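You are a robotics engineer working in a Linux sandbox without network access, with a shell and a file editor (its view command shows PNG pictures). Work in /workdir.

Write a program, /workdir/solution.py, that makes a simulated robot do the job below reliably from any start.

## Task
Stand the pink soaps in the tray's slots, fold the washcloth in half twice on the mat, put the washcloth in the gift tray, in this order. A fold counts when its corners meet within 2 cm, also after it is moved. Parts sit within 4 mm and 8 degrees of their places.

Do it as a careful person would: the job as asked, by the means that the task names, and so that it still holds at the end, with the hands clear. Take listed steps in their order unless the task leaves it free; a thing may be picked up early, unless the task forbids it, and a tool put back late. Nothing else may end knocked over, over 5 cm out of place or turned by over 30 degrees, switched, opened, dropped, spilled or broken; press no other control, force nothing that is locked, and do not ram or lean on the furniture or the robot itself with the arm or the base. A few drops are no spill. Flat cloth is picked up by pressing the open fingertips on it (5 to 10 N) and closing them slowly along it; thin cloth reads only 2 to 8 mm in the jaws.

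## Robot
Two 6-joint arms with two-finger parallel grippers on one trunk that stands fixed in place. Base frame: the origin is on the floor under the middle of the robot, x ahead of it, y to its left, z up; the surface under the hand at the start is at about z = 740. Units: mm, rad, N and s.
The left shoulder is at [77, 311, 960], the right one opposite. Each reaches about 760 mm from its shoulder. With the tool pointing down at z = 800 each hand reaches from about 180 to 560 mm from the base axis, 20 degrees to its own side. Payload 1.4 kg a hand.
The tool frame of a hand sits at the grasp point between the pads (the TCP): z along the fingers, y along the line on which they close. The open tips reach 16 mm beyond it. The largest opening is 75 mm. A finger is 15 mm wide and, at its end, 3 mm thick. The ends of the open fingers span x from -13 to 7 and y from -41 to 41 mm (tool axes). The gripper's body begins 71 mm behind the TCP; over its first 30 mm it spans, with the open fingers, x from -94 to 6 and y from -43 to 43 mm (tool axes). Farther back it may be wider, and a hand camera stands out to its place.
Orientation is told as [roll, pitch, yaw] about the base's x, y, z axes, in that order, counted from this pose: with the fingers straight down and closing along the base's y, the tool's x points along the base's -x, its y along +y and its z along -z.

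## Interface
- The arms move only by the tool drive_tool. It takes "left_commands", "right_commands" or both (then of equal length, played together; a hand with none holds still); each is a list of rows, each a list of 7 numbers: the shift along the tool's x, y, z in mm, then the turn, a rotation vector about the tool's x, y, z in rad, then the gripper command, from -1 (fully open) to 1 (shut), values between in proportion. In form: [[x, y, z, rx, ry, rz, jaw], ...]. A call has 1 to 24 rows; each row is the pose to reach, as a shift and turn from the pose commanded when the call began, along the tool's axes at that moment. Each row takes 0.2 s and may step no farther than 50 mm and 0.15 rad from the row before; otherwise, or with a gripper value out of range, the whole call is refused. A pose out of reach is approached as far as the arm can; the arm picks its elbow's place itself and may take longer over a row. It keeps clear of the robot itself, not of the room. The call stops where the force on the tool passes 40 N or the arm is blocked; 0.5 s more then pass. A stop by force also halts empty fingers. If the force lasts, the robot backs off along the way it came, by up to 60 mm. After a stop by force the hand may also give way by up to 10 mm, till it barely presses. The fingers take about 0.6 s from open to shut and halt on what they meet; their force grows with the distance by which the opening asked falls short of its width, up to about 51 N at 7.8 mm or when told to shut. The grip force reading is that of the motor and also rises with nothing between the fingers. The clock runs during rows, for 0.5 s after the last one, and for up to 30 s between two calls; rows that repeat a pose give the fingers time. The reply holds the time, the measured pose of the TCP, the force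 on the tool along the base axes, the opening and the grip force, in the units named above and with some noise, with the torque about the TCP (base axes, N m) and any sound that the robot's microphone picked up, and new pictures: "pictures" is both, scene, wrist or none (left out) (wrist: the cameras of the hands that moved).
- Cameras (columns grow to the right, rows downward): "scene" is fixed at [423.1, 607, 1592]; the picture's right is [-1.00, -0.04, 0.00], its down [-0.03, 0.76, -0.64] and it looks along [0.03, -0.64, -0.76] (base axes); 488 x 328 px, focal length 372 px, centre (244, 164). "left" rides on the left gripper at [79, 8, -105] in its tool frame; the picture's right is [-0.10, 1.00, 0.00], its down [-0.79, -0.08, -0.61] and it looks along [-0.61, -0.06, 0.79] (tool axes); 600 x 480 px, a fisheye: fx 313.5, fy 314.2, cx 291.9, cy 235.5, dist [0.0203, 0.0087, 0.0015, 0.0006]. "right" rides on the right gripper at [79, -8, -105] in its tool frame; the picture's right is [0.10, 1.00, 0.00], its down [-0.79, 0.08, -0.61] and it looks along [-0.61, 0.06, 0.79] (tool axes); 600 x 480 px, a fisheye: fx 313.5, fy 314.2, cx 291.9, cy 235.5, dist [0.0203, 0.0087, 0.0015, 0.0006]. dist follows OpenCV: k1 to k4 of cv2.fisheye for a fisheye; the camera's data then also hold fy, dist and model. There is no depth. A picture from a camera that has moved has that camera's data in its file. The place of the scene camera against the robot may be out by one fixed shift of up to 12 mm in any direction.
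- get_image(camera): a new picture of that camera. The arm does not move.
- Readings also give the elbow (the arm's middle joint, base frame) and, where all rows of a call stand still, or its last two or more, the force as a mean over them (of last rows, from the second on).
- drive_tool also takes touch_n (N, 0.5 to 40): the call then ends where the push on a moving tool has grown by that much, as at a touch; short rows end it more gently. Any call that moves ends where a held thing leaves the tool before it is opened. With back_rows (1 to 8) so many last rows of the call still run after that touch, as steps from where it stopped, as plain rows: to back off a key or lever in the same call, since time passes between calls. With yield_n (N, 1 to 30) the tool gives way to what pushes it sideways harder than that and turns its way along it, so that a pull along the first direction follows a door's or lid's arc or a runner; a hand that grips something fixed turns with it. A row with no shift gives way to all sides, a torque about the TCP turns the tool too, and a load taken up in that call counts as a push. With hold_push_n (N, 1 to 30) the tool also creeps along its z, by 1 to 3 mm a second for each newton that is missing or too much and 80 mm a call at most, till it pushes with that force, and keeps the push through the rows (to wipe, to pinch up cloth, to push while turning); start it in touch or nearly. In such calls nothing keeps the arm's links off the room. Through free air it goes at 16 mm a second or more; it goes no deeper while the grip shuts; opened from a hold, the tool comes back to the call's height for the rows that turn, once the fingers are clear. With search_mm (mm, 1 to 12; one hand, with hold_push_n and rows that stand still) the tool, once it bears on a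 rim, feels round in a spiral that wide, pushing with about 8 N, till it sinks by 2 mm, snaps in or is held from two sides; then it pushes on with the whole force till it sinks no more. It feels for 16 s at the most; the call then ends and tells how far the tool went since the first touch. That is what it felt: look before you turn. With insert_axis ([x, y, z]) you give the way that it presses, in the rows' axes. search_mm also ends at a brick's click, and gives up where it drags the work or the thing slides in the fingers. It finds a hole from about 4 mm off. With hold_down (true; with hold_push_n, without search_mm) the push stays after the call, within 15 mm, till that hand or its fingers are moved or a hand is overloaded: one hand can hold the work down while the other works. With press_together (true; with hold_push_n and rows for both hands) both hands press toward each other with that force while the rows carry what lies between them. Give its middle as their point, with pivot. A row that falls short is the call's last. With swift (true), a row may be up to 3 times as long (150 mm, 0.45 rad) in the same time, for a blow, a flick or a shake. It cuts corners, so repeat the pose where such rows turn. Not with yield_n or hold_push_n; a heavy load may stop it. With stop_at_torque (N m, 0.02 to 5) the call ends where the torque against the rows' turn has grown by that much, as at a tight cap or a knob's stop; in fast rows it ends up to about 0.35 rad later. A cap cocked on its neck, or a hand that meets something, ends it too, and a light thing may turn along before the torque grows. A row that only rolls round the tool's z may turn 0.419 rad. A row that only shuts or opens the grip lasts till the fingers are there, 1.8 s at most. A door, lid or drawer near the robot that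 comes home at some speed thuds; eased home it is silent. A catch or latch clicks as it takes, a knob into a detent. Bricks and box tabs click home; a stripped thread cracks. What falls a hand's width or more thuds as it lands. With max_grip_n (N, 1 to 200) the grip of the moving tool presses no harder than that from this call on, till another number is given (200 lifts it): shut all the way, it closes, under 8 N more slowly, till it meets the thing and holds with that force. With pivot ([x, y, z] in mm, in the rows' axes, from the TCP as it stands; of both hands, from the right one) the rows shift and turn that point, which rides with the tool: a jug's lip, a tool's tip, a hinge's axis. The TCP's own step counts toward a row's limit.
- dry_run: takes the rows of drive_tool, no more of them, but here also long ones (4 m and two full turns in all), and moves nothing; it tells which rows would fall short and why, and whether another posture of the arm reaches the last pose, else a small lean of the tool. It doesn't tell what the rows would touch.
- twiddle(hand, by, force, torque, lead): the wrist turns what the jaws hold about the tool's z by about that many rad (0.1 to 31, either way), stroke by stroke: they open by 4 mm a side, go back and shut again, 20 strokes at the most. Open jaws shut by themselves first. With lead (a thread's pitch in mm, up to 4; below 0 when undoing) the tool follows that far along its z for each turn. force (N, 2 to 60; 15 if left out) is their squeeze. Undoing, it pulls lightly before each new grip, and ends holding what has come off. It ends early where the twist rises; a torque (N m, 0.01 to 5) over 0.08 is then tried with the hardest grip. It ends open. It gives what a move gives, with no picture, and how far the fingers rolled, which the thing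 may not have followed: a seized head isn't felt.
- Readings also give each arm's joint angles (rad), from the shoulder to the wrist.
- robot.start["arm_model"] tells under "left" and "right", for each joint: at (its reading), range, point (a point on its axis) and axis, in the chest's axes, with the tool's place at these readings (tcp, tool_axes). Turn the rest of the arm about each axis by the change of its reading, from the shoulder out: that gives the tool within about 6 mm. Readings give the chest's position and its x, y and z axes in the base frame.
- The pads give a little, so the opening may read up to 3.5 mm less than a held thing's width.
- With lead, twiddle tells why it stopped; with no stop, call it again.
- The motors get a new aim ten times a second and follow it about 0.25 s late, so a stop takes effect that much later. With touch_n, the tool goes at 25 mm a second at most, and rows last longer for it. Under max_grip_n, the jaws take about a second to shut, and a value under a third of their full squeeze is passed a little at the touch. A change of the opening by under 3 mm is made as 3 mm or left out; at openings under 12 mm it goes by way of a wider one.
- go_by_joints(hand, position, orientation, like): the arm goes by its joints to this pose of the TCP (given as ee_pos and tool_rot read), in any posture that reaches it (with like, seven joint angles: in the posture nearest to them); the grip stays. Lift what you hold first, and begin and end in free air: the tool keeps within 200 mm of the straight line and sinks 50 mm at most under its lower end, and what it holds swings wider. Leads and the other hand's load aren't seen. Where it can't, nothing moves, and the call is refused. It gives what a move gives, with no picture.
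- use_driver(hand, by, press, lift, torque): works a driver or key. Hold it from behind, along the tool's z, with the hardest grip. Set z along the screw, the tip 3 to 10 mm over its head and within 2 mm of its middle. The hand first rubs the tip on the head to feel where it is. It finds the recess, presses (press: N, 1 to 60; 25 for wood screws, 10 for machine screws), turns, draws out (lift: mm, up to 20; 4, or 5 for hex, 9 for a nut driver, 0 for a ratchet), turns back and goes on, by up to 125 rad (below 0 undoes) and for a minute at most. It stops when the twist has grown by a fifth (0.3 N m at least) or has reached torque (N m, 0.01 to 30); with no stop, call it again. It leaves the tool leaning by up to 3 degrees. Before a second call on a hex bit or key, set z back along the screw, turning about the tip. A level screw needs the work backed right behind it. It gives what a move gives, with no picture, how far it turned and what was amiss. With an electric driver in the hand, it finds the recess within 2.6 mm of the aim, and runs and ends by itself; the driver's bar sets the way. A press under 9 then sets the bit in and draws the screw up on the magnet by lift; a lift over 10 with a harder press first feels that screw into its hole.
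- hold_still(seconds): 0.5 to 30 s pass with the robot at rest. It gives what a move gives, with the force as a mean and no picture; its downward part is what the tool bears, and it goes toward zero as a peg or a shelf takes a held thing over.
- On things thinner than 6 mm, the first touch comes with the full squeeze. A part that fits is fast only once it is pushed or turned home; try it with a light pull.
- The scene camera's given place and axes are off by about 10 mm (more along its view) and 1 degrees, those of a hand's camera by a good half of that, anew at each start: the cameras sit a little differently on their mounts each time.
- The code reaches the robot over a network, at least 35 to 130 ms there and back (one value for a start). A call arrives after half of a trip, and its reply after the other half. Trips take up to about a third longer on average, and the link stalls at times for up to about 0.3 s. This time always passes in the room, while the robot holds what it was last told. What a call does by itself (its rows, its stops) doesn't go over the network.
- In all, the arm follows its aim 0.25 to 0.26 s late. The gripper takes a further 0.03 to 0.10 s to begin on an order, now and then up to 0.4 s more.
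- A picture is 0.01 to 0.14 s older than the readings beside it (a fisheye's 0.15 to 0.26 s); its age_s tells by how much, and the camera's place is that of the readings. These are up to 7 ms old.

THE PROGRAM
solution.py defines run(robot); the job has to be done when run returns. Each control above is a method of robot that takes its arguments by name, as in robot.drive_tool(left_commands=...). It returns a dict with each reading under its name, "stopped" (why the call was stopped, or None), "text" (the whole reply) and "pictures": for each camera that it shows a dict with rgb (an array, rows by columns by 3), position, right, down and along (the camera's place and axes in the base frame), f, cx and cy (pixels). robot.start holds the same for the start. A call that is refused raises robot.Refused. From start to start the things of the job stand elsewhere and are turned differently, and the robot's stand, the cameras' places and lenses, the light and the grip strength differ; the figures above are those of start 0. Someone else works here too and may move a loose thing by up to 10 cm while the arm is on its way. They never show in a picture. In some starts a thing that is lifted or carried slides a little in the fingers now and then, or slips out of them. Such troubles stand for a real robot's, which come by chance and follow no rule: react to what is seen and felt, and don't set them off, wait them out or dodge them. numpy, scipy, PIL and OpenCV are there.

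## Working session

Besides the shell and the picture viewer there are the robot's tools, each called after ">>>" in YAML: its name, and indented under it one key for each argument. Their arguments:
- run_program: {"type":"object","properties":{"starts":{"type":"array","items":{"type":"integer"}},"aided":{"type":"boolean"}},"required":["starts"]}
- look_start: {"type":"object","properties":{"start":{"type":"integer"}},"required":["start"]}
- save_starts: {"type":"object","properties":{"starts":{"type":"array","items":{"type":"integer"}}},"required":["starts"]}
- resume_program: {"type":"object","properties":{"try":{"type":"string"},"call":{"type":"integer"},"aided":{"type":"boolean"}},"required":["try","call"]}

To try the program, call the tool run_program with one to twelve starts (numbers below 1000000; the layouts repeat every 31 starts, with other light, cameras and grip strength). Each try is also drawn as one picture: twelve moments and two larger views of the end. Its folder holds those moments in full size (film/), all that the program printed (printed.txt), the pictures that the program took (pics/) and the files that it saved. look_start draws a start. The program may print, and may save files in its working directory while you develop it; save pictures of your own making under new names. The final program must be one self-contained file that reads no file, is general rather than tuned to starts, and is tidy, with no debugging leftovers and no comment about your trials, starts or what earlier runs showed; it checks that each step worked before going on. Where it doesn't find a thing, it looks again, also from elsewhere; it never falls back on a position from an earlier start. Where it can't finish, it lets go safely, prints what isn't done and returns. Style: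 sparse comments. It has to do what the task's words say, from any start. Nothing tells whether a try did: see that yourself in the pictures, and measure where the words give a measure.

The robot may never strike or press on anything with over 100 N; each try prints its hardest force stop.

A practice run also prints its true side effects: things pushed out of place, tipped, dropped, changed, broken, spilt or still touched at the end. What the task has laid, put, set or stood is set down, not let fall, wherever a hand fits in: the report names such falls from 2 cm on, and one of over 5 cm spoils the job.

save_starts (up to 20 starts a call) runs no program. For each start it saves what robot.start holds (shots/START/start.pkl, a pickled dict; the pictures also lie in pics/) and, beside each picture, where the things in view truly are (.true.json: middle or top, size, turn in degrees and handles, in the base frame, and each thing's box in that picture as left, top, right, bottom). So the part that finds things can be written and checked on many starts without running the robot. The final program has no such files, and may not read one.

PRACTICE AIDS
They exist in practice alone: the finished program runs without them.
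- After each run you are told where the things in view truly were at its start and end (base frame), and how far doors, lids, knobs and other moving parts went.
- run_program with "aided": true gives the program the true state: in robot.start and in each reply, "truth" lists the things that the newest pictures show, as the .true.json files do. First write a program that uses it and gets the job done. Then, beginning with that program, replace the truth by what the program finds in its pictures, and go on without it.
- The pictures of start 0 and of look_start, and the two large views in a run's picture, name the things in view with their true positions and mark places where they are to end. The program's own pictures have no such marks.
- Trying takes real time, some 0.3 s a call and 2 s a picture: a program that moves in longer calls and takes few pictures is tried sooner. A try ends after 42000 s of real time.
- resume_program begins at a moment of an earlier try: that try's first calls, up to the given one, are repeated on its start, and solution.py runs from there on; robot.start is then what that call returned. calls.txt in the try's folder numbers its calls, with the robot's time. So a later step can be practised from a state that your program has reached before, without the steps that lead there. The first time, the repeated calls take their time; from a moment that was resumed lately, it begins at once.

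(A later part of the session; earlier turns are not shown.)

```bash
cd /workdir; cat src/c_robot.py
```

```text
# ---------------------------------------------------------------- the arms

JOINT_LAG = np.array([3.7, 12.0, 5.5, 4.0, 4.5, 5.5]) * 1e-3
JOINT_STIFFNESS = np.array([80, 80, 80, 15, 10, 10]) * 1e3
OPEN_TIPS = np.array([[5.7, -39.0, 13.5], [5.7, 39.0, 13.5]])
FINGERTIP = np.array([0.0, 0.0, FINGER_REACH])
# An arm's errors: shift and turn of its base, joint offsets, shift and turn of its camera, play of its first joint.
ERROR_SIGMAS = np.r_[12, 6, 4, [0.012] * 3, 0.01, 0.02, 0.02, 0.05, 0.015, 0.04, [6] * 3, [0.009] * 3, 0.003]
# A finger's section at its tip and at its root: z, its ends in x, its thickness.
FINGER_SECTIONS = np.array([[FINGER_REACH, -8, 7, 3], [-68, -70, 7, 16]])
HAND_BALLS = np.array([[x, y, -82, 16] for x in (-82, -44, -6) for y in (-38, 0, 38)]
                      + [[-44, 0, -118, 36], [-44, 0, -160, 36]]
                      + [[x, 0, -122, 10] for x in (15, 35, 55)] + [[88, 0, -118, 22]], float)
MOUNTING_PLATE = Box((np.array([45.0, 0.0, 860.0]), np.eye(3)), [136, 400, 40])
LINE_OF_SIGHT = unit([-0.33, 0.0, 0.94])
NO_LOAD = np.zeros((0, 3))


def pose_of(vector):
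    return vector[:3], rot(vector[3:6])


def finger_points(opening, bulk=1.0):
    """Points along the edges of the two fingers."""
    z, back, front, thick = np.linspace(*FINGER_SECTIONS, 8).T * [[1], [1], [1], [bulk]]
    return np.array([np.c_[np.concatenate([back, front] * 2), sign * (opening / 2 + np.r_[0 * z, 0 * z, thick, thick]), np.tile(z, 4)]
                     for sign in (-1, 1)])


class Arm:
    """One arm. Joint angles are as the motors read them, poses are where the hand truly is.

    The joints are soft, so the command (aim) leads the wanted angles (goal) by what friction holds
    back (way), by a learnt correction (trim) and by what it takes to press on something (push).
    """

    def __init__(self, name, start):
        self.name, self.side = name, SIDE[name]
        self.errors = np.zeros(len(ERROR_SIGMAS))
        self.way = np.zeros(6)
        self.white = self.hidden = self.tips = None
        self.load = NO_LOAD
        self.mounts = []
        self.read(start)
        self.restart()
        self.jaw = self.width

    def read(self, reply):
        q = np.delete(reply[self.name + "_joint angles"], 2)
        roll, pitch, yaw = reply[self.name + "_tool_rot"]
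        (p, R), points, axes = chain(self.side, q)
        miss = np.r_[reply[self.name + "_ee_pos"] - p, rotvec(rot_z(yaw) @ rot_y(pitch) @ rot_x(roll) @ TOOL_DOWN @ R.T)]
        weight = np.repeat([1 / 0.1, 1 / 0.0015], 3)
        J = np.vstack([np.cross(axes, p - points).T, axes.T]) * weight[:, None]
        self.q = q + np.linalg.solve(J.T @ J + np.eye(6) / 0.0008 ** 2, J.T @ (miss * weight))
        self.width = reply[self.name + "_width"]
        self.force = np.array(reply.get(self.name + "_mean force", reply[self.name + "_force"]), float)

    def restart(self):
        """After a stop the robot's command is where the hand has got to."""
        self.goal, self.aim = self.q, chain(self.side, self.q)[0]
        self.trim, self.push, self.checks = np.zeros(6), np.zeros(3), 0

    def check_aim(self):
        """In free air the readings tell where the command must be."""
        told = chain(self.side, self.q + JOINT_LAG * self.way)[0]
        self.checks = self.checks + 1 if norm(told[0] - self.aim[0]) < 20 else 0
        self.aim = blend(self.aim, told, max(1 / (self.checks + 1), 0.15))

    def base_error(self):
        shift, turn = pose_of(self.errors)
        return arm_base(self.side) + shift - turn @ arm_base(self.side), turn

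    def offsets(self, way):
        return self.errors[6:12] + np.r_[self.errors[18] * way, np.zeros(5)]

    def pose_at(self, q, way=0.0):
        return compose(self.base_error(), chain(self.side, q + self.offsets(way))[0])

    @property
    def pose(self):
        return self.pose_at(self.q, self.way[0])

    @property
    def target(self):
        return self.pose_at(self.goal, self.way[0])

    @property
    def tip(self):
        return to_world(self.pose, FINGERTIP)

    def joints(self, pose, way=0.0):
        return solve_joints(self.side, compose(inverse(self.base_error()), pose)) - self.offsets(way)

    def margin(self, pose):
        """How far the joints are from their ends; nothing where the hand would come near its own shoulder."""
        gaps = norm(carried(pose, HAND_BALLS[:, :3]) - arm_base(self.side) - 20 * UP) - HAND_BALLS[:, 3]
        return np.where(gaps.min(-1) > 65, joint_margin(self.joints(pose)), 0)

    def body(self, q, opening=None, load=None):
        """Balls that cover the arm, the hand, its camera and its load: centres and radii."""
        tool, joints, axes = chain(self.side, q + self.offsets(0))
        ends = np.moveaxis(joints, -2, 0)
        links = [a + t * (b - a) for a, b, n in zip(ends[1:], ends[2:], (3, 6, 2)) for t in np.linspace(0, 1, n + 1)[1:]]
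        links.append(ends[4] + 52 * self.side * axes[..., 4, :])
        fingers = finger_points(self.width if opening is None else opening).reshape(-1, 3)
        hand = np.vstack([HAND_BALLS[:, :3], fingers, self.load if load is None else load])
        centres = np.concatenate([np.stack(links, -2), carried(tool, hand)], -2)
        radii = np.r_[[45] * 3, [38] * 9, HAND_BALLS[:, 3], np.zeros(len(hand) - len(HAND_BALLS))]
        return to_world(self.base_error(), centres), radii

    def empty_opening(self):
        return {} if len(self.load) else {self: FULL_OPENING}

    def mount(self):
        shifts, turns = zip(*self.mounts)
        return np.mean(shifts, axis=0), rot(np.mean([rotvec(R @ turns[0].T) for R in turns], axis=0)) @ turns[0]

    def eye(self):
        """The camera's pose in the tool's frame."""
        return compose(self.mount(), pose_of(self.errors[12:18]))

    def camera_pose(self, given, q, way):
        on_tool = compose(inverse(chain(self.side, q)[0]), given)
        return compose(self.pose_at(q, way), compose(on_tool, pose_of(self.errors[12:18])))

    def error_twists(self, camera, q, way, about):
        """How a point that rides with the camera moves with each of the arm's errors."""
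        _, points, axes = chain(self.side, q + self.offsets(way))
        joints = [twist(a, p, about) for a, p in zip(axes, points)]
        base = frame_twists((arm_base(self.side), np.eye(3)), about)
        return np.array(base + joints + frame_twists(camera, about) + [way * joints[0]]).T

    def lead_to(self, q, jaw, push):
        """The command that leads on to these joint angles: a pose and an opening."""
        self.way = np.clip(self.way + (q - self.goal) / 0.0015, -1, 1)
        self.goal, self.jaw, self.push = q, jaw, push
        tool, points, axes = chain(self.side, q)
        torque = np.cross(axes, to_world(tool, FINGERTIP) - points) @ push
        self.aim = chain(self.side, q + JOINT_LAG * self.way + self.trim + torque / JOINT_STIFFNESS)[0]
        return self.aim, jaw


def in_sight(rays, R):
    """Whether the camera of a hand that is turned by R shows what lies along these rays, past the open fingers."""
    across, aside, _ = np.moveaxis(unit(rays) @ R, -1, 0)
    return (across < 0.03) & (np.abs(aside) < 0.62) & (across > np.where(np.abs(aside) > 0.42, -0.6, -0.47))


def drive_row(origin, pose, opening):
    p, R = compose(inverse(origin), pose)
    return [*p, *rotvec(R), float(np.clip(1 - 2 * opening / FULL_OPENING, -1, 1))]


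def rows_needed(a, b):
    return int(max(norm(b[0] - a[0]) / 48, norm(rotvec(b[1] @ a[1].T)) / 0.125)) + 1


def pace(paths, step):
    """Resample joint paths of equal length into rows of at most step mm that ease in and out."""
    effort = 1e-6
    for arm, path in paths.items():
        p, R = chain(arm.side, path)[0]
        turn = np.maximum(np.linalg.norm(np.diff(R, axis=0), axis=(1, 2)) / np.sqrt(2), np.abs(np.diff(path, axis=0)).max(1))
        effort = np.maximum(effort, np.maximum(norm(np.diff(p, axis=0)) / step, turn / min(0.11, 0.006 * step)))
    done = np.r_[0, np.cumsum(effort)]
    speeds = np.ones(int(np.ceil(done[-1] + (1.0 if done[-1] > 0.5 else 0))))
    speeds[[0, -1]] = 0.5
    marks = np.cumsum(speeds) / speeds.sum() * done[-1]
    return {arm: np.array([np.interp(marks, done, joint) for joint in path.T]).T for arm, path in paths.items()}


class Rig:
    """The robot's two arms and three cameras, and what they have to keep clear of."""

    def __init__(self, robot):
        self.robot = robot
        self.left, self.right = self.arms = [Arm(name, robot.start) for name in SIDE]
        self.mat, self.looks = None, 0
        self.scene_pose = given_pose(self.picture("scene"))
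        self.scene_white = None
        self.rests = {self.left: self.rest_joints(self.left, (0.45, 1.35)), self.right: self.rest_joints(self.right, (-0.1,))}
        for arm in self.arms:
            arm.mounts.append(compose(inverse(chain(arm.side, arm.q)[0]), given_pose(self.picture(arm.name))))

    def other(self, arm):
        return self.left if arm is self.right else self.right

    def room(self, body, things=(), floor=MAT_Z):
        """How far a body keeps from the walls, the robot's plate, a level floor and some things."""
        centres, radii = body
        gaps = [centres[..., 2] - floor] + [thing.gap(centres) for thing in (MOUNTING_PLATE, *things)]
        if self.mat is not None:
            local = to_local(self.mat, centres)
            gaps += [local[..., 1] - BENCH_RIGHT, BENCH_BACK - local[..., 0]]
        return (np.min(gaps, axis=0) - radii).min(-1)

    def gap(self, joints):
        """The room between the two arms at these joint angles; an arm that isn't named stays where it is."""
        (a, first), (b, second) = (arm.body(joints.get(arm, arm.q)) for arm in self.arms)
        some = (first > 0) | (np.arange(len(first)) % 8 == 3), (second > 0) | (np.arange(len(second)) % 8 == 3)
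        apart = norm(a[..., some[0], None, :] - b[..., None, some[1], :])
        return (apart - np.maximum(first[some[0], None], 8) - np.maximum(second[some[1]], 8)).min((-1, -2))

    def call(self, control, **arguments):
        reply = getattr(self.robot, control)(**arguments)
        _T['n'] += 1; _T['t'] = reply.get('time_s', _T['t']); _T['truth'] = reply.get('truth') or _T.get('truth')  #dev
        if reply['stopped'] or 'reach' in reply['text'] or 'sound' in reply['text'] or 'heard' in reply['text']: note('  !', [l for l in reply['text'].split('\n') if not l.startswith(('left_', 'right_', 'chest', 'time', 'left joints', 'right joints'))])  #dev
        if "left_ee_pos" in reply:
            for arm in self.arms:
                arm.read(reply)
        return reply

    def play(self, paths, jaws=None, pushes=None, **options):
        """Play rows of joint angles. Openings and pushes are given for each row, or reached evenly. False if cut short."""
        count = len(next(iter(paths.values())))
        stops = {}
        for arm, path in paths.items():
            jaw, push = (jaws or {}).get(arm, arm.jaw), np.asarray((pushes or {}).get(arm, arm.push), float)
            stops[arm] = [(arm.aim, arm.jaw), *map(arm.lead_to, path, jaw if np.ndim(jaw) else np.linspace(arm.jaw, jaw, count + 1)[1:],
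                                                   push if push.ndim > 1 else np.linspace(arm.push, push, count + 1)[1:])]
        splits = np.max([[rows_needed(a[0], b[0]) for a, b in zip(own, own[1:])] for own in stops.values()], axis=0)
        stops = {arm: own[:1] + [(blend(a[0], b[0], (k + 1) / n), b[1]) for a, b, n in zip(own, own[1:], splits) for k in range(n)]
                 for arm, own in stops.items()}
        for part in np.array_split(np.arange(splits.sum()), np.ceil(splits.sum() / 24)):
            commands = {arm.name + "_commands": [drive_row(own[part[0]][0], *own[i + 1]) for i in part] for arm, own in stops.items()}
            reply = self.call("drive_tool", **commands, **options)
            if reply["stopped"] or "out of reach" in reply["text"]:
                for arm in paths:
                    arm.restart()
                return False
        return True

    def stay(self, arms, rows, jaws=None, pushes=None, **options):
        return self.play({arm: [arm.goal] * rows for arm in arms}, jaws, pushes, **options)

    def path_through(self, arm, poses):
        """Joint angles along straight lines from the hand's target through some poses."""
        stops = [arm.target] + list(poses)
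        dense = [blend(a, b, t) for a, b in zip(stops, stops[1:]) for t in np.linspace(0, 1, 9)[1:]]
        path, way = [arm.goal], arm.way[0]
        for pose in dense:
            way = np.clip(way + (arm.joints(pose, way)[0] - path[-1][0]) / 0.006, -1, 1)
            path.append(arm.joints(pose, way))
        if joint_margin(np.array(path)).min() < -0.12 or norm(arm.pose_at(path[-1])[0] - stops[-1][0]) > 20:
            raise Surprise("a place is out of the %s arm's reach" % arm.name)

    def follow(self, routes, step=25.0, jaws=None, pushes=None, **options):
        """Move the hands in straight lines through lists of poses of equal length."""
        return self.play(pace({arm: self.path_through(arm, poses) for arm, poses in routes.items()}, step), jaws, pushes, **options)

    def settle(self, goals, tolerance=1.5, tries=3):
        """Come down onto poses, again and again from the same side, till the readings agree with them sideways."""
        for attempt in range(tries):
            paths = {}
            for arm, pose in goals.items():
                if attempt == 0 or self.miss(arm, pose) > tolerance:
                    q = arm.joints(pose, 1.0)
                    lift = arm.joints(shifted(pose, 14 * UP), 1.0) - q
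                    back = np.where(lift > 0, 1, -1) * np.maximum(np.abs(lift), 0.014) * [0, 1, 1, 1, 1, 1] - [0.008, 0, 0, 0, 0, 0]
                    if attempt:
                        arm.trim = np.clip(arm.trim + (q - arm.q) * (1.0 if attempt == 1 else 0.6), -0.04, 0.04)
                    start = pace({arm: np.array([arm.goal, q + back])}, 25.0)[arm]
                    paths[arm] = list(start) + [q + back * t for t in (1.0, 0.6, 0.25, 0.0)]
            if not paths:
                break
            count = max(map(len, paths.values()))
            self.play({arm: path[:1] * (count - len(path)) + path for arm, path in paths.items()})
            note('   settle', *[(np.r_[arm.pose[0] - pose[0], np.degrees(rotvec(arm.pose[1] @ pose[1].T))]) for arm, pose in goals.items()])  #dev

    def miss(self, arm, pose):
        return max(norm((arm.pose[0] - pose[0])[:2]), 60 * norm(rotvec(arm.pose[1] @ pose[1].T)))

    def swing(self, goals, jaws=None, floor=800.0):
        """Travel by the joints, bending the way till it clears the walls, the other arm and all that is lower than floor."""
        t = np.linspace(0, 1, 25)[:, None]
        paths = {arm: arm.goal + t * (q - arm.goal) for arm, q in goals.items()}
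        bends = np.random.default_rng(0).normal(size=(400, 6)) * np.linspace(0, 0.55, 400)[:, None]
        for arm, straight in paths.items():
            best = -np.inf
            for bend in bends:
                path = straight + np.sin(np.pi * t) * bend
                if joint_margin(path).min() >= min(0.0, joint_margin(straight).min()):
                    rooms = np.array([self.room(arm.body(path), floor=floor), self.gap({**paths, arm: path})])
                    wanted = np.minimum(np.minimum(rooms[:, :1] + 120 * t.T, rooms[:, -1:] + 120 * (1 - t.T)), 35)
                    if (rooms - wanted).min() > best:
                        best, chosen = (rooms - wanted).min(), path
                    if best > -3:
                        break
            if best < -3: note('  swing shortfall', arm.name, best)  #dev
            if best < -25:
                raise Trouble("the %s arm has no free way" % arm.name)
            paths[arm] = chosen
            arm.trim = np.zeros(6)
        if not self.play(pace(paths, 36.0), jaws, {arm: np.zeros(3) for arm in goals}):
            return False
        for arm in goals:
            arm.check_aim()
        return True

    def rest_joints(self, arm, yaws):
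        """Joint angles for waiting at one of some bearings: the first at which the scene camera sees past the arm."""
        rests = [solve_joints(arm.side, (arm_base(arm.side) + rot_z(yaw) @ [215, 0, 50], hand_turn(yaw, 0.15))) for yaw in yaws]
        aside = [(norm(to_local(self.scene_pose, centres)[:, :2]) - radii).min() for centres, radii in map(arm.body, rests)]
        return rests[np.minimum(aside, 40).argmax()]

    def waiting(self, arm):
        """A box round an arm at its rest, with the room that the robot keeps between its arms."""
        centres, radii = arm.body(self.rests[arm], FULL_OPENING, NO_LOAD)
        axes = rot_z(-arm.side * self.rests[arm][0])
        low, high = (centres @ axes - radii[:, None]).min(0), (centres @ axes + radii[:, None]).max(0)
        return Box((axes @ (low + high) / 2, axes), (high - low) / 2 + 28)

    def park(self, *arms):
        goals = {arm: self.rests[arm] for arm in arms if np.abs(arm.q - self.rests[arm]).max() > 0.1}
        if goals:
            self.swing(goals)

    def nearer_arm(self, place):
        """The arm to look at a place with; the other one makes way."""
        arm = min(self.arms, key=lambda arm: norm(place[:2] - arm_base(arm.side)[:2]) - 60 * (arm is self.right))
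        self.park(self.other(arm))
        return arm

    def draw_back(self):
        """Open and lift the hands that are down on the bench."""
        for arm in self.arms:
            if arm.tip[2] < MAT_Z + 45:
                self.stay([arm], 3, {arm: max(arm.width, 30)}, {arm: np.zeros(3)})
                self.play(pace({arm: np.array([arm.q, arm.joints(shifted(arm.pose, 70 * UP))])}, 18))

    def picture(self, camera):
        return self.call("get_image", camera=camera)["pictures"][camera]

    def view(self, arm):
        picture = self.picture(arm.name)
        pose = arm.camera_pose(given_pose(picture), arm.q, arm.way[0])
        view = View(picture, pose, arm.white, self.hidden_by_fingers(arm, picture))
        view.source = (picture, pose, arm.white, self.hidden_by_fingers(arm, picture))  #dev
        return view

    def look(self, arm, target, distance, count, radius=0.0):
        """Views from above of all within a radius of a point, at about that distance and from places well apart."""
        random = np.random.default_rng(self.looks)
        self.looks += 1
        yaw, lean, roll, reach, x, y = random.uniform([-np.pi, -0.4, -0.4, 0.8, -0.6, -0.6], [np.pi, 1.2, 0.4, 1.25, 0.6, 0.6], (6000, 6)).T
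        R = hand_turn(yaw, lean) @ rot_x(roll)
        eye = target + radius * np.c_[x, y, 0 * x] - R @ LINE_OF_SIGHT * distance * reach[:, None]
        poses = eye - R @ arm.eye()[0], R
        q, fine = arm.joints(poses), arm.margin(poses) > 0.1
        fine[fine] = (self.room(arm.body(q[fine], FULL_OPENING), floor=800) > 30) & (self.gap({arm: q[fine]}) > 40)
        ring = np.arange(12) * np.pi / 6
        rays = target + radius * np.c_[np.cos(ring), np.sin(ring), 0 * ring] - eye[fine, None]
        shown = in_sight(rays, R[fine])
        worth = shown * -unit(rays)[..., 2] * np.minimum(distance / norm(rays), 1) ** 0.5
        q, eye, seen, views = q[fine], eye[fine], np.zeros(len(ring)), []
        for _ in range(count if fine.any() else 0):
            apart = np.min([norm(eye - view.pose[0]) / distance for view in views] + [np.full(len(q), 0.6)], axis=0)
            need = 0.35 ** seen
            best = np.argmax(3 * worth @ need / need.sum() + (1 if radius else 2) * apart - 0.12 * norm(q - arm.q))
            self.swing({arm: q[best]}, arm.empty_opening())
            seen += shown[best]
            views.append(self.view(arm))
        return views

    def look_from(self, arm, target, side, points, floor=785.0):
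        """A close view of a target and some points about it, as nearly from a given side as the arm allows."""
        random = np.random.default_rng(self.looks)
        self.looks += 1
        yaw, lean, roll, distance, x, y = random.uniform([-np.pi, -0.9, -0.7, 150, -0.16, -0.35], [np.pi, 1.2, 0.7, 280, 0.25, 0.35], (80000, 6)).T
        R = hand_turn(yaw, lean) @ rot_x(roll)
        back = -turned(R, unit(LINE_OF_SIGHT + np.c_[x, y, 0 * x]))
        eye = target + back * distance[:, None]
        costs = np.where(in_sight(points - eye[:, None], R).all(-1), norm(back - side) + distance / 700, np.inf)
        some = np.argsort(costs)[:4000]
        poses = eye[some] - R[some] @ arm.eye()[0], R[some]
        q, fine = arm.joints(poses), (arm.margin(poses) > 0.08) & np.isfinite(costs[some])
        fine[fine] = (self.room(arm.body(q[fine], FULL_OPENING), floor=floor) > 25) & (self.gap({arm: q[fine]}) > 40)
        if not fine.any():
            raise Surprise("the %s hand can't get a close view" % arm.name)
        self.swing({arm: q[fine][np.argmin(costs[some][fine] + 0.04 * norm(q[fine] - arm.q))]}, arm.empty_opening(), floor)
        return self.view(arm)

    def hidden_by_fingers(self, arm, picture):
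        if arm.hidden is None:
            return None
        hidden = arm.hidden.astype(np.uint8)
        lens = View(picture, arm.eye(), arm.white)
        if arm.width < FULL_OPENING - 3:
            hidden[:int(lens.project([0, 0, -68])[1]) - 25] = 0
            cv2.fillConvexPoly(hidden, cv2.convexHull(cv2.findNonZero(hidden)), 1)
        for points in filter(len, [*finger_points(max(arm.width, 0), 1.8), arm.load]):
            cv2.fillConvexPoly(hidden, cv2.convexHull(np.int32(lens.project(points))), 1)
        return cv2.dilate(hidden, disc(3)) > 0

    def scene_view(self):
        picture = self.picture("scene")
        view = View(picture, self.scene_pose, self.scene_white, self.hidden_by_arms(View(picture, self.scene_pose, 0)))
        view.source = (picture, self.scene_pose, self.scene_white, view.open < 0.5)  #dev
        return view

    def hidden_by_arms(self, view):
        hidden = np.zeros(view.grey.shape, np.uint8)
        for arm in self.arms:
            for centre, radius in zip(*arm.body(arm.q)):
                depth = to_local(view.pose, centre)[2]
                if depth > 100:
                    cv2.circle(hidden, tuple(map(int, view.project(centre))), int((radius + 14) * view.focal[0] / depth), 1, -1)
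        return hidden > 0


# ---------------------------------------------------------------- calibration

class Survey:
    """Finds the arms' and cameras' errors, and the mat, from how the mat looks at various poses of the hands."""

    def __init__(self, rig):
        self.rig = rig
        self.sights, self.misfits = [], []
        self.mat = self.first_mat = None

    def run(self):
        rig = self.rig
        rig.stay(rig.arms, 2, {arm: FULL_OPENING for arm in rig.arms})
        rig.park(*rig.arms)
        rig.mat = self.mat = self.first_mat = self.locate_mat()
        for arm in rig.arms:
            self.tour(arm)
            rig.park(arm)
        self.align_scene()
        rig.mat = self.mat

    def locate_mat(self):
        rig = self.rig
        fit = find_mat(rig.scene_view())
        for arm, yaw in itertools.product(rig.arms, (0.6, 0.0)):
            if fit is None:
                turn = -arm.side * yaw
                rig.swing({arm: solve_joints(arm.side, (arm_base(arm.side) + rot_z(turn) @ [300, 0, 70], hand_turn(turn, 0.15)))})
                fit = find_mat(rig.view(arm))
                rig.park(arm)
        if fit is None:
            raise Trouble("the mat was not found")
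        return at_height(fit.pose[0], MAT_Z), rot_z(heading(fit.pose[1][:, 0]))

    def outlooks(self, arm, count):
        """Joint angles, as unlike as possible, at which the camera has the mat in sight; in the order of a short tour."""
        random = np.random.default_rng(count)
        options = []
        for _ in range(2500):
            yaw, lean, roll, height = random.uniform([-2, -0.35, -0.45, 885], [2, 0.75, 0.45, 1010])
            R = hand_turn(yaw - 0.6 * arm.side, lean) @ rot_x(roll)
            aim = R @ LINE_OF_SIGHT
            eye = self.mat[0] + [*random.uniform(-50, 50, 2), 0] - aim * (height + (R @ arm.eye()[0])[2] - MAT_Z) / -aim[2]
            pose = eye - R @ arm.eye()[0], R
            q = arm.joints(pose)
            if joint_margin(q) > 0.12 and aim[2] < -0.6 and eye[2] > 900 and pose[0][0] > 240 and abs(q[5]) < 1.5 and q[0] > -0.3 and q[2] > 0.8:
                if self.rig.room(arm.body(q), floor=800) > 45 and self.rig.gap({arm: q}) > 50:
                    options.append(q)
        if len(options) < count:
            raise Trouble("the %s hand can't get a view of the mat" % arm.name)
        options = np.array(options)
        chosen = [options[norm(options - np.median(options, axis=0)).argmin()]]
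        while len(chosen) < count:
            chosen.append(options[norm((options[:, None] - chosen) * [1.5, 1, 1, 1, 1.5, 0.6]).min(1).argmax()])
        order, left = [chosen[0]], chosen[1:]
        while left:
            order.append(left.pop(int(np.argmin([np.abs(q - order[-1]).max() for q in left]))))
        return order

    def tour(self, arm):
        """Look at the mat from more and more places, till enough of the sights agree."""
        rig, shots = self.rig, []
        for count in (9, 6, 5):
            for q in self.outlooks(arm, count):
                rig.swing({arm: q}, floor=830)
                picture = rig.picture(arm.name)
                shots.append((picture, arm.q, arm.way[0]))
                arm.mounts.append(compose(inverse(chain(arm.side, arm.q)[0]), given_pose(picture)))
            keep('tour_' + arm.name, shots[-count:])  #dev
            self.digest(arm, shots)
            if sum(sight[0] is arm and misfit < 10 for sight, misfit in zip(self.sights, self.misfits)) >= 7:
                return
        raise Trouble("the %s hand's camera doesn't show the mat well enough" % arm.name)

    def digest(self, arm, shots):
        views = [View(picture, given_pose(picture)) for picture, _, _ in shots]
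        arm.white = np.median([view.white for view in views], axis=0)
        arm.tips, gripper = fingertips([view.grey / view.level for view in views])
        arm.hidden = cv2.dilate(gripper.astype(np.uint8), disc(2)) > 0
        arm.lens = views[0]
        for reaches in (None, (12, 8, 5, 3, 3)):
            self.sights = [sight for sight in self.sights if sight[0] is not arm]
            for picture, q, way in shots:
                view = View(picture, arm.camera_pose(given_pose(picture), q, way), arm.white, arm.hidden)
                fit = find_mat(view) if reaches is None else Fit([view], mat_model, self.mat, [8, 8, 8, 0.03, 0.03, 0.03], reaches)
                if fit is not None and fit.support >= 70 and norm(fit.pose[0] - self.mat[0]) < 90:
                    self.sights.append((arm, given_pose(picture), q, way, compose(inverse(view.pose), fit.pose), fit.information))
            self.solve()
        note(arm.name, 'errors', arm.errors[:3], np.degrees(arm.errors[3:12]), arm.errors[12:15], np.degrees(arm.errors[15:]), 'misfits', np.array(self.misfits), 'mat', self.mat[0], np.degrees(heading(self.mat[1][:, 0])))  #dev

    def solve(self):
        arms, size = self.rig.arms, len(ERROR_SIGMAS)
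        prior = np.r_[ERROR_SIGMAS, ERROR_SIGMAS, 30, 30, 0.05] ** -2
        for iteration in range(10):
            drift = np.r_[arms[0].errors, arms[1].errors, (self.mat[0] - self.first_mat[0])[:2], rotvec(self.mat[1] @ self.first_mat[1].T)[2]]
            H, b = np.diag(prior), prior * drift
            self.misfits = []
            for arm, given, q, way, relative, information in self.sights:
                camera = arm.camera_pose(given, q, way)
                centre, R = compose(camera, relative)
                miss = np.r_[centre - self.mat[0], rotvec(R @ self.mat[1].T)]
                miss[5] = wrap(miss[5], np.pi / 2)
                shake = np.array(frame_twists(camera, centre)).T * np.repeat([0.35, 0.0008], 3)
                W = np.linalg.inv(shake @ shake.T + 0.4 ** 2 * np.linalg.inv(information + np.diag(np.repeat([1e-4, 1.0], 3))))
                self.misfits.append(np.sqrt(miss @ W @ miss))
                W = W / (1 + miss @ W @ miss / (16 + 1e4 * 0.2 ** iteration))
                J = np.zeros((6, len(prior)))
                J[:, arms.index(arm) * size + np.arange(size)] = arm.error_twists(camera, q, way, centre)
                J[[0, 1, 5], [-3, -2, -1]] = -1
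                H, b = H + J.T @ W @ J, b + J.T @ W @ miss
            for index, arm in enumerate(arms):
                if arm.tips is not None:
                    miss = self.tip_miss(arm, np.zeros(6))
                    J = np.zeros((4, len(prior)))
                    J[:, index * size + np.arange(12, 18)] = np.array([self.tip_miss(arm, 1e-4 * e) - miss for e in np.eye(6)]).T / 1e-4
                    weight = 0.3 / (1 + miss @ miss / (25 + 1e4 * 0.2 ** iteration))
                    H, b = H + weight * J.T @ J, b + weight * J.T @ miss
            step = -np.linalg.solve(H, b)
            for index, arm in enumerate(arms):
                arm.errors = arm.errors + step[index * size:(index + 1) * size]
            self.mat = self.mat[0] + [*step[-3:-1], 0], rot_z(step[-1]) @ self.mat[1]

    def tip_miss(self, arm, change):
        arm.lens.pose = compose(arm.mount(), pose_of(arm.errors[12:18] + change))
        return (arm.lens.project(OPEN_TIPS) - arm.tips).ravel()

    def align_scene(self):
        view = self.rig.scene_view()
        fit = find_mat(view)
        self.rig.scene_white = view.white
        if fit is not None and norm(fit.pose[0] - self.mat[0]) < 90:
            self.rig.scene_pose = compose(self.mat, compose(inverse(fit.pose), view.pose))
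```

```bash
cd /workdir; for s in 93; do grep -vE "plan |pressed|widths|look " runs/080_start$s/log.txt | sed -n '/SOAPS DONE/,$p' | cut -c1-210 | grep -E "HALF|seen|stroked|FOLD|QUARTER|spread|IN TRAY|UNFOLD|STOW|SURPRISE" | head -120; done
```

```text
[233 436s] FOLD 1 -1.00 C (-137,138,9) (-135,-138,6) (136,-138,4) (139,135,4) span 388
[270 504s] HALF [443.77   9.13  -0.01  -1.  ] C (-54,-135,16) (-47,140,13) (-61,147,3) (-77,-131,5) span 282
[273 507s]   seen [-47.4 140.3] [-61.5 143.7] ledges 14.1 3.5 true (-61,147,3) (-47,140,13)
[277 514s]   seen [ -54.5 -135.6] [ -76.8 -136. ] ledges 22.3 0.4 true (-77,-131,5) (-54,-135,16)
[284 526s] stroked [-20. -84.] [-24. -16.] short [-0.56 -0.49] z 7.83 [ 4.2 -3.2 -1.2] C (-68,-145,15) (-54,130,13) (-61,147,3) (-80,-131,4) span 292
[289 535s]   seen [-53.5 128.1] [-62.6 143.4] ledges 9.2 15.3 true (-61,147,3) (-54,130,13)
[293 543s]   seen [ -69.3 -145. ] [ -79.9 -145. ] ledges 10.6 -0.0 true (-80,-131,4) (-68,-145,13)
[301 557s] stroked [-20.  92.] [-19.   2.] short [-1.33  0.27] z 7.01 [3.8 1.8 0.9] C (-68,-144,13) (-68,130,15) (-63,147,3) (-80,-131,4) span 291
[305 561s]   seen [-71.4 130.8] [-64.6 147. ] ledges -0.0 16.2 true (-63,147,3) (-71,130,13)
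[309 569s]   seen [ -66.3 -143.9] [ -77.4 -143.9] ledges 11.1 0.0 true (-80,-131,4) (-68,-144,13)
[318 580s] stroked [-20. -84.] [-15.   0.] short [-1.11 -0.93] z 7.93 [ 4.1 -1.  -0.4] C (-78,-142,13) (-71,131,12) (-63,147,3) (-81,-131,3) span 289
[323 590s]   seen [-71.4 131.1] [-64.1 147.3] ledges -0.0 16.2 true (-63,147,3) (-70,131,12)
[327 598s]   seen [ -75.8 -140.1] [ -62.9 -140.1] ledges 2.3 -0.0 true (-80,-131,3) (-77,-141,13)
[336 613s] stroked [ 25. -84.] [27.  0.] short [2.12 1.54] z 7.30 [-8.1  3.2  4.3] C (-58,-144,13) (-71,129,13) (-64,145,3) (-72,-131,4) span 289
[341 623s]   seen [-70.8 128.6] [-64.6 145.4] ledges -0.4 16.7 true (-64,145,3) (-71,128,13)
[345 630s]   seen [ -47.5 -145.5] [ -71.1 -145.8] ledges 23.6 0.3 true (-72,-131,4) (-46,-145,13)
[354 647s] stroked [-20. -84.] [-27.   0.] short [-1.05 -1.08] z 7.92 [ 5.2 -3.  -0.1] C (-70,-143,13) (-71,129,12) (-64,145,3) (-72,-131,3) span 288
[359 657s]   seen [-69.9 127.7] [-63.6 143.5] ledges -0.0 15.8 true (-64,145,3) (-71,129,12)
[363 665s]   seen [ -70.4 -142.7] [ -62.9 -142.7] ledges -0.0 -0.0 true (-72,-131,3) (-71,-143,12)
[373 682s] stroked [ 25. -84.] [22.  0.] short [3.31 1.7 ] z 6.74 [-8.9  2.8  4.5] C (-54,-144,13) (-72,127,12) (-65,143,3) (-63,-132,4) span 287
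[378 693s]   seen [-70.5 125.5] [-64.4 141.5] ledges -0.1 16.0 true (-65,143,3) (-72,127,12)
[382 702s]   seen [ -46.6 -146.8] [ -62.1 -146.8] ledges 15.5 -0.0 true (-62,-132,4) (-46,-146,12)
[391 713s] stroked [-20. -84.] [-19.   0.] short [-0.22 -1.2 ] z 7.69 [ 4.2 -1.1  0.5] C (-64,-144,13) (-72,127,12) (-65,143,3) (-66,-133,3) span 287
[396 724s]   seen [-70.  126.2] [-64.6 142.2] ledges 0.1 16.0 true (-65,143,3) (-72,127,12)
[400 733s]   seen [ -66.3 -144. ] [ -62.9 -144. ] ledges -0.0 0.0 true (-65,-133,3) (-65,-144,12)
[400 733s] UNFOLD
[497 939s] FOLD 1 -1.00 C (140,138,6) (134,-126,16) (-138,-138,3) (-133,138,6) span 391
[523 990s] HALF [486.62  18.86  -0.01  -1.  ] C (-63,-135,1) (-56,142,3) (-59,137,8) (-49,-139,13) span 281
[526 995s]   seen [-58.  136.9] [-57.  141.6] ledges -0.0 4.7 true (-56,142,3) (-59,137,8)
[530 1002s]   seen [ -51.6 -139.5] [ -63.1 -140. ] ledges 11.4 0.5 true (-63,-135,1) (-49,-139,13)
[538 1013s] stroked [-20. -72.] [-11. -18.] short [-0.96 -0.16] z 7.88 [ 4.9 -2.7 -0.1] C (-65,-136,1) (-56,142,3) (-63,126,8) (-52,-150,11) span 292
[543 1022s]   seen [-61.2 124.1] [-53.1 141. ] ledges -0.0 16.8 true (-56,142,3) (-64,126,7)
[547 1030s]   seen [ -54.2 -149.4] [ -63.9 -149.4] ledges 9.6 -0.0 true (-65,-136,1) (-52,-150,11)
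[557 1046s] stroked [-20. -72.] [-13.   0.] short [-1.49 -0.49] z 7.51 [ 6.2 -2.   0.2] C (-66,-135,1) (-56,142,3) (-64,126,7) (-57,-149,11) span 291
[562 1056s]   seen [-64.8 125.7] [-57.6 142.5] ledges -0.0 16.8 true (-56,142,3) (-64,126,7)
[566 1065s]   seen [ -57.1 -148.8] [ -64.7 -148.8] ledges 7.6 -0.0 true (-66,-135,1) (-57,-149,11)
[567 1065s] FOLD 2 [494.37  14.04  -0.01  -1.  ] 2.81 C (-74,-140,1) (-63,137,3) (-72,121,7) (-65,-154,11) span 291
[589 1101s] QUARTER [495.22  89.93  -0.1   -1.  ] C (-79,-57,1) (-61,-68,26) (-71,-68,18) (-71,-71,13) span 21
[592 1104s]   seen [-58.2 -69. ] [-77.3 -55. ] [-77.6 -58.1] [-69.1 -71.1] true (-79,-57,1) (-71,-71,13) (-71,-68,18) (-61,-68,26)
[592 1104s]   spread 23.8
[600 1114s] stroked [-27.   4.] [-25.  16.] short [-1.31  0.09] z 16.12 [ 8.9 -2.4  0.2] C (-80,-57,1) (-72,-61,27) (-78,-64,18) (-72,-70,13) span 15
[604 1118s]   seen [-71.6 -59. ] [-77.3 -55. ] [-75.4 -63.4] [-70.4 -71.1] true (-80,-57,1) (-71,-70,13) (-78,-64,18) (-74,-61,28)
[604 1118s]   spread 17.6
[612 1128s] stroked [-28.   1.] [-13.   5.] short [-1.57 -0.33] z 15.92 [ 6.8 -1.7  0.1] C (-80,-57,1) (-82,-55,29) (-79,-63,17) (-72,-70,13) span 18
[616 1132s]   seen [-84.6 -53.6] [-77.3 -55. ] [-86.4 -54.1] [-72.9 -72.6] true (-80,-57,1) (-72,-70,13) (-80,-62,17) (-85,-53,29)
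[616 1132s]   spread 22.9
[625 1143s] stroked [  6. -25.] [  8. -10.] short [ 1.34 -0.64] z 14.22 [-6.4  0.2  3.3] C (-79,-57,1) (-81,-57,30) (-78,-66,16) (-72,-72,13) span 18
[629 1147s]   seen [-81.2 -56.6] [-77.3 -55. ] [-83.1 -57.6] [-73.1 -72.9] true (-80,-57,1) (-72,-72,13) (-78,-66,16) (-82,-57,29)
[629 1147s]   spread 18.4
[629 1147s] UNFOLD
[706 1304s] FOLD 1 -1.00 C (-137,-134,3) (-135,142,3) (135,139,10) (135,-128,14) span 386
[734 1359s] HALF [488.48   7.19  -0.02  -1.  ] C (-52,141,8) (-66,-136,13) (-64,-139,3) (-54,137,3) span 280
[737 1362s]   seen [-52.1 141.7] [-51.1 142.2] ledges 0.3 0.5 true (-54,137,3) (-52,141,8)
[741 1371s]   seen [ -63.1 -136.7] [ -62.1 -139.2] ledges -0.0 2.6 true (-64,-139,3) (-66,-136,13)
[750 1383s] stroked [-20. -84.] [  0. -25.] short [ 0.01 -0.92] z 7.59 [ 3.8 -4.9  1.3] C (-54,138,9) (-66,-140,13) (-64,-140,3) (-54,137,3) span 278
[755 1393s]   seen [-51.1 139.4] [-50.1 139.9] ledges -0.5 0.5 true (-54,137,3) (-54,138,9)
[759 1401s]   seen [ -62.6 -138.9] [ -61.6 -138.9] ledges -0.0 0.0 true (-64,-140,3) (-66,-140,12)
[767 1414s] stroked [-20. -84.] [  0. -23.] short [-0.23 -1.21] z 7.76 [ 4.2 -4.1  1.3] C (-62,122,11) (-62,-153,9) (-64,-140,3) (-54,137,3) span 290
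[772 1424s]   seen [-58.7 121. ] [-52.4 136. ] ledges 0.0 15.0 true (-54,137,3) (-62,122,11)
[776 1432s]   seen [ -60.6 -151.8] [ -59.6 -151.8] ledges 0.0 -0.0 true (-64,-140,3) (-62,-153,10)
[786 1450s] stroked [ 25. -84.] [16.  0.] short [5.03 1.34] z 7.19 [-9.3  2.3  4.2] C (-62,122,11) (-60,-153,10) (-64,-140,3) (-54,137,3) span 290
[791 1461s]   seen [-60.9 122.4] [-54.6 137.2] ledges -0.0 14.8 true (-54,137,3) (-62,122,11)
[795 1470s]   seen [ -50.5 -151.8] [ -60.3 -151.8] ledges 9.9 -0.0 true (-64,-140,4) (-52,-153,9)
[804 1482s] stroked [-20. -84.] [-13.   0.] short [-1.12 -0.25] z 7.99 [ 7.7 -3.1 -0.5] C (-62,122,11) (-61,-152,9) (-65,-140,3) (-54,137,3) span 289
[809 1493s]   seen [-59.2 120. ] [-53.1 135.2] ledges -0.0 15.2 true (-54,137,3) (-62,122,11)
[813 1501s]   seen [ -60.9 -150.5] [ -59.9 -150.5] ledges 1.5 -0.0 true (-65,-140,3) (-61,-152,9)
[822 1516s] stroked [ 25. -84.] [16.  0.] short [2.95 1.05] z 7.01 [-8.6  2.   3.6] C (-62,122,11) (-53,-152,10) (-65,-140,4) (-54,137,3) span 289
[827 1526s]   seen [-60.9 122.6] [-54.9 137.5] ledges 0.0 14.9 true (-54,137,3) (-62,122,11)
[831 1535s]   seen [ -51.  -150.2] [ -60.8 -150.2] ledges 9.7 -0.0 true (-65,-140,4) (-53,-152,9)
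[839 1545s] stroked [-20. -84.] [-13.   0.] short [-0.74 -0.67] z 7.39 [ 5.2 -1.9  0.5] C (-62,122,11) (-60,-151,9) (-65,-140,4) (-54,137,3) span 288
[844 1555s]   seen [-59.2 122. ] [-52.9 137. ] ledges -0.0 15.0 true (-54,137,3) (-62,122,11)
[848 1562s]   seen [ -59.4 -149.5] [ -58.4 -149.5] ledges 2.3 -0.0 true (-65,-140,3) (-61,-152,9)
[859 1581s] stroked [ 25. -84.] [16.  0.] short [2.18 1.09] z 7.49 [-8.8  3.8  3.6] C (-62,122,11) (-52,-151,10) (-65,-140,4) (-54,137,3) span 288
[864 1592s]   seen [-61.4 123.3] [-55.4 138.2] ledges -0.0 14.9 true (-54,137,3) (-62,122,11)
[869 1602s]   seen [ -50.4 -150.3] [ -61.5 -150.3] ledges 11.1 -0.0 true (-65,-140,4) (-52,-152,9)
[870 1602s] FOLD 2 [500.18   6.43  -0.03  -1.  ] 0.94 C (-72,122,11) (-65,-152,9) (-78,-140,4) (-65,137,3) span 289
[893 1645s] QUARTER [499.36  82.16  -0.12  -1.  ] C (-71,-69,15) (-69,-71,7) (-80,-58,3) (-63,-67,25) span 19
[896 1649s]   seen [-61.5 -65.3] [-76.1 -54.1] [-79.1 -58.6] [-69.6 -71.1] true (-80,-58,3) (-69,-71,7) (-71,-69,15) (-63,-67,25)
[896 1649s]   spread 18.9
[905 1664s] stroked [-27.   3.] [-22.  13.] short [-1.25  0.11] z 15.88 [ 7.3 -2.7  0. ] C (-91,-55,15) (-75,-67,9) (-80,-57,2) (-84,-53,25) span 20
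[909 1668s]   seen [-86.9 -49.9] [-76.1 -54.1] [-91.6 -55.4] [-74.9 -67.9] true (-80,-57,2) (-75,-67,9) (-91,-55,14) (-86,-51,24)
[909 1668s]   spread 21.6
[918 1679s] stroked [  2. -28.] [  7. -14.] short [0.26 0.44] z 14.82 [-6.7  1.3  2.2] C (-87,-61,13) (-74,-72,8) (-80,-58,2) (-83,-58,25) span 18
[922 1684s]   seen [-79.7 -57.2] [-76.1 -54.1] [-85.1 -61.1] [-70.6 -72.1] true (-80,-57,2) (-74,-72,7) (-88,-61,13) (-84,-58,25)
[922 1684s]   spread 18.9
[922 1684s] UNFOLD
[1033 1931s] FOLD 1 -1.00 C (133,136,13) (134,-136,8) (-140,-140,3) (-138,136,6) span 389
[1072 2006s] HALF [484.09  17.71  -0.    -1.  ] C (-58,-141,1) (-63,134,4) (-68,139,9) (-68,-138,10) span 280
[1075 2010s]   seen [-67.4 139.6] [-62.9 139.9] ledges -0.0 0.3 true (-63,134,4) (-68,139,9)
[1079 2020s]   seen [ -63.8 -139. ] [ -62.8 -140.2] ledges -0.0 1.2 true (-58,-141,1) (-68,-138,10)
[1086 2032s] stroked [-20. -76.] [  0. -24.] short [-0.2  -0.72] z 7.20 [ 4.5 -4.6  1.5] C (-58,-142,1) (-63,134,4) (-75,120,11) (-65,-153,8) span 287
[1091 2041s]   seen [-75.5 120.8] [-62.6 135.5] ledges -0.0 14.7 true (-63,134,4) (-76,121,10)
[1095 2049s]   seen [ -62.8 -153. ] [ -61.8 -153. ] ledges -0.0 -0.0 true (-58,-142,1) (-65,-153,9)
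[1104 2066s] stroked [ 25. -76.] [16.  0.] short [ 3.31 -0.71] z 6.53 [-3.9 -0.4  5. ] C (-58,-142,1) (-63,134,4) (-76,121,10) (-64,-153,10) span 287
[1109 2076s]   seen [-75.2 119.6] [-61.6 134.8] ledges -0.0 15.2 true (-63,134,4) (-76,121,10)
[1113 2084s]   seen [ -63.3 -151.6] [ -62.3 -151.6] ledges -0.0 -0.0 true (-58,-142,1) (-64,-153,10)
[1123 2104s] stroked [25. 92.] [21.  2.] short [ 6.13 -1.23] z 5.95 [-9.5 -1.6  4.5] C (-60,-140,1) (-59,135,4) (-63,126,12) (-66,-149,10) span 284
[1127 2109s]   seen [-58.4 128.4] [-57.6 135.2] ledges -0.0 6.9 true (-59,135,4) (-57,129,10)
[1131 2117s]   seen [ -64.4 -145.6] [ -62.9 -145.6] ledges -0.0 -0.0 true (-60,-139,1) (-67,-146,10)
[1139 2130s] stroked [-20. -76.] [  0. -16.] short [-0.07 -1.25] z 7.39 [ 4.  -4.9  1. ] C (-60,-140,1) (-59,135,4) (-62,122,13) (-65,-151,9) span 286
[1144 2139s]   seen [-62.8 119.7] [-57.9 134. ] ledges -0.1 14.3 true (-59,135,4) (-63,123,12)
[1148 2147s]   seen [ -64.2 -149.9] [ -62.9 -149.9] ledges -0.0 -0.0 true (-60,-140,1) (-65,-151,9)
[1157 2162s] stroked [ 25. -76.] [16.  0.] short [4.68 0.07] z 6.95 [-5.6 -0.1  3.9] C (-60,-140,1) (-59,135,4) (-63,123,12) (-63,-150,10) span 285
[1162 2171s]   seen [-61.5 122.5] [-56.1 136.2] ledges -0.3 13.7 true (-59,135,4) (-63,123,12)
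[1166 2180s]   seen [ -60.7 -149.2] [ -59.7 -149.2] ledges -0.0 -0.0 true (-60,-140,1) (-62,-150,10)
[1175 2194s] stroked [ 25. -76.] [15. -1.] short [-0.78 -1.23] z 7.11 [-5.   0.3  4.3] C (-60,-140,1) (-59,135,4) (-63,122,11) (-58,-147,10) span 282
[1180 2204s]   seen [-63.1 120. ] [-57.1 133.5] ledges -0.4 13.5 true (-59,135,4) (-63,122,11)
[1184 2212s]   seen [ -55.5 -147.4] [ -54.5 -147.8] ledges 1.3 0.4 true (-60,-140,1) (-57,-147,10)
[1193 2227s] stroked [ 25. -76.] [15. -2.] short [3.86 0.09] z 6.90 [-7.8  1.4  3.3] C (-59,-140,1) (-59,135,4) (-65,121,10) (-51,-145,11) span 280
[1198 2237s]   seen [-64.6 120.7] [-56.9 135.5] ledges -0.0 14.7 true (-59,135,4) (-65,121,10)
[1202 2244s]   seen [ -44.8 -146.1] [ -58.1 -146.1] ledges 13.3 -0.0 true (-60,-140,1) (-46,-147,11)
[1202 2244s] UNFOLD
[1235 2327s] SURPRISE the fingers missed the washcloth
[1255 2371s] SURPRISE the fingers missed the washcloth
[1340 2566s] FOLD 1 -1.00 C (-136,-139,3) (140,-133,6) (138,137,3) (-137,140,1) span 389
[1374 2631s] HALF [451.29   8.22   0.02  -1.  ] C (-52,140,6) (-69,131,3) (-60,-144,1) (-53,-137,8) span 283
[1377 2634s]   seen [-55.2 140.3] [-70.1 140.8] ledges 14.8 0.5 true (-69,131,3) (-52,140,6)
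[1381 2642s]   seen [ -53.9 -137.7] [ -61.9 -144.3] ledges 8.0 6.6 true (-60,-144,1) (-53,-137,8)
[1389 2652s] stroked [-20. -84.] [ -4. -29.] short [-1.08 -0.58] z 7.76 [ 5.9 -5.3 -0.9] C (-67,119,9) (-69,131,3) (-61,-144,1) (-52,-156,5) span 287
[1394 2662s]   seen [-68.6 118.7] [-69.9 132.8] ledges -0.4 14.1 true (-69,131,3) (-67,119,9)
```

```bash
cd /workdir; cat dev/t75.py; cat dev/t73.py; cat dev/sum.py; ls runs | tail -30
```

```text
# strokes: what was asked, how the corners moved
import glob,re,sys,numpy as np
def cs(l): return np.array([list(map(int,c)) for c in re.findall(r'\((-?\d+),(-?\d+),(-?\d+)\)',l.split(' C ')[1])])
num=r'-?\d+\.?\d*'
H=[];Q=[]
for f in sorted(sum([glob.glob('/workdir/runs/%s*/log.txt'%p) for p in sys.argv[1:]],[])):
    A=None
    for l in open(f):
        if ' C (' not in l: continue
        if '] HALF' in l or '] QUARTER' in l or '] IN TRAY' in l:
            A=cs(l); kind=l.split('] ')[1].split()[0]
            if kind=='HALF':
                m=[i for i in range(4) if A[i,1]<0]; p=[i for i in range(4) if A[i,1]>0]
                if len(m)!=2: A=None; continue
                o=sorted(m,key=lambda i:A[i,2])+sorted(p,key=lambda i:A[i,2])
            else: o=np.argsort(A[:,2])
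        if '] stroked' in l and A is not None:
            v=np.array(re.findall(num,l.split('stroked')[1].split(' C ')[0]),float); B=cs(l); d=(B-A)[o,:2]; A=B
            s='%s at %4d ask (%3d,%3d) '%(f.split('/')[-2].replace('_start','_').ljust(6),v[1],v[2],v[3])
            if kind=='HALF':
                near,far=(d[1]-d[0],d[3]-d[2]) if v[1]<0 else (d[3]-d[2],d[1]-d[0]); H.append(s+'near (%3d,%3d) far (%3d,%3d) B %d'%(*near,*far,np.abs(d[[0,2]]).max()))
            else: Q.append(s+kind[:2]+' '+' '.join('(%3d,%3d)'%tuple(x) for x in d))
print('\n'.join(H)); print('\n'.join(Q))
# second folds: ledges before, slide of the hand, result
import glob,re,sys,numpy as np
def cs(l): return np.array([list(map(int,c)) for c in re.findall(r'\((-?\d+),(-?\d+),(-?\d+)\)',l.split(' C ')[1])])
num=r'-?\d+\.?\d*(?:e-?\d+)?'
for f in sorted(sum([glob.glob('/workdir/runs/%s*/log.txt'%p) for p in sys.argv[1:]],[])):
    A=None; arm=''
    for l in open(f):
        if '  plan' in l: arm=re.findall(r"\('(\w+)', \[\[(.*?)\]",l); arm=arm and arm[0][0][0]+' '+arm[0][1].replace('.0','')
        if '] FOLD 2' in l and ' C (' in l:
            A=cs(l); fr=np.array(l.split('FOLD 2 [')[1].split(']')[0].split(),float); far=float(l.split('FOLD 2 [')[1].split(']')[1].split()[0]); who=arm
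            st=[i for i in range(4) if A[i,1]<0]; ca=[i for i in range(4) if A[i,1]>0]
            if len(st)!=2: A=None; continue
            B,Tr=sorted(st,key=lambda i:A[i,2]); T1,T2=sorted(ca,key=lambda i:A[i,2]); out=np.array([-np.sin(fr[2]),np.cos(fr[2])])*fr[3]; S=None
        if A is not None and '] pressed' in l: p=np.array(re.findall(num,l.split('pressed')[1]),float)
        if A is not None and '] shut (' in l: v=np.array(re.findall(num,l.split('shut (')[1].split(' C ')[0]),float); S=cs(l)
        if A is not None and S is not None and '] QUARTER' in l:
            Q=cs(l); sp=np.linalg.norm(Q[:,None,:2]-Q[:,:2],axis=2).max()
            print(f.split('/')[-2].replace('_start','_').ljust(7),who.ljust(10),'h%+d'%fr[3],'ledge stay %3d carry %3d'%(A[B,1]-A[Tr,1],A[T1,1]-A[T2,1]),'far %4.1f'%far,'| press %4.1f z%4.1f F%4.1f slide %4.1f w%4.1f'%(p[:2]@out,p[2],p[3],v[1:3]@out,v[0]),'| stay %3d'%(S[B,1]-S[Tr,1]),'| Tr %3d T2-T1 %3d T1 %3d'%(Q[B,1]-Q[Tr,1],Q[T1,1]-Q[T2,1],Q[B,1]-Q[T1,1]),'x',(Q[[Tr,T2,T1],0]-Q[B,0]),'was',A[Tr,0]-A[B,0],A[T2,0]-A[T1,0],'span %d'%sp); A=None
# one line per try
import glob,re,sys
for pat in sys.argv[1:]:
  for f in sorted(glob.glob('/workdir/runs/%s*/log.txt'%pat)):
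    L=open(f).read().split('\n'); ev=[]
    for l in L:
        m=re.match(r'\[(\d+) (\d+)s\] (.*)',l)
        if not m: continue
        t=m.group(3); sp=re.search(r'span (\d+)',t); sp=sp.group(1) if sp else ''
        if t.startswith('SOAPS DONE'): ev.append('soaps@%s/%ss'%m.group(1,2))
        elif t.startswith('SPREAD'): ev.append('S')
        elif t.startswith('DRAG'): ev.append('D')
        elif t.startswith('FOLD 1'): ev.append('F1@'+m.group(1))
        elif t.startswith('FOLD 2'): ev.append('F2')
        elif t.startswith('stroked'): ev.append('~')
        elif t.startswith('QUARTER'): ev.append('Q'+sp)
        elif t.startswith('  spread'): ev.append('(%s)'%t.split()[1])
        elif t.startswith('STOW'): ev.append('stow%s@%s'%(sp,m.group(1)))
        elif t.startswith('IN TRAY'): ev.append('T'+sp)
        elif t.startswith('patted'): ev.append('P'+sp)
        elif t.startswith('UNFOLD'): ev.append('UNFOLD@'+m.group(1))
        elif t.startswith('SURPRISE'): ev.append('<%s>'%' '.join(t.split()[1:])[:38])
        elif t.startswith('  !'): ev.append('!')
        elif t.startswith(('JAMMED','SITS HIGH','DRAW TRAY')): ev.append(t[:9].strip())
        elif t.startswith('CLOTH DONE'): ev.append('DONE %s z%s'%(sp,sorted(int(z) for z in re.findall(r',(-?\d+)\)',t))))
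        elif t.startswith('TROUBLE'): ev.append(t[:60])
    out=[]
    for e in ev:
        if out and out[-1][0]==e: out[-1][1]+=1
        else: out.append([e,1])
    print(f.split('/')[-2].replace('_start','_'),' '.join(e+('x%d'%n if n>1 else '') for e,n in out))
070_start43
071_start43
072_start60
073_start31
073_start36
073_start38
073_start51
074_start36
075_start34
075_start37
075_start45
075_start53
076_start0
076_start12
076_start21
076_start3
077_start21
077_start3
078_start12
078_start21
079_start55
079_start62
079_start64
079_start71
079_start73
079_start77
080_start42
080_start86
080_start93
080_start99
```

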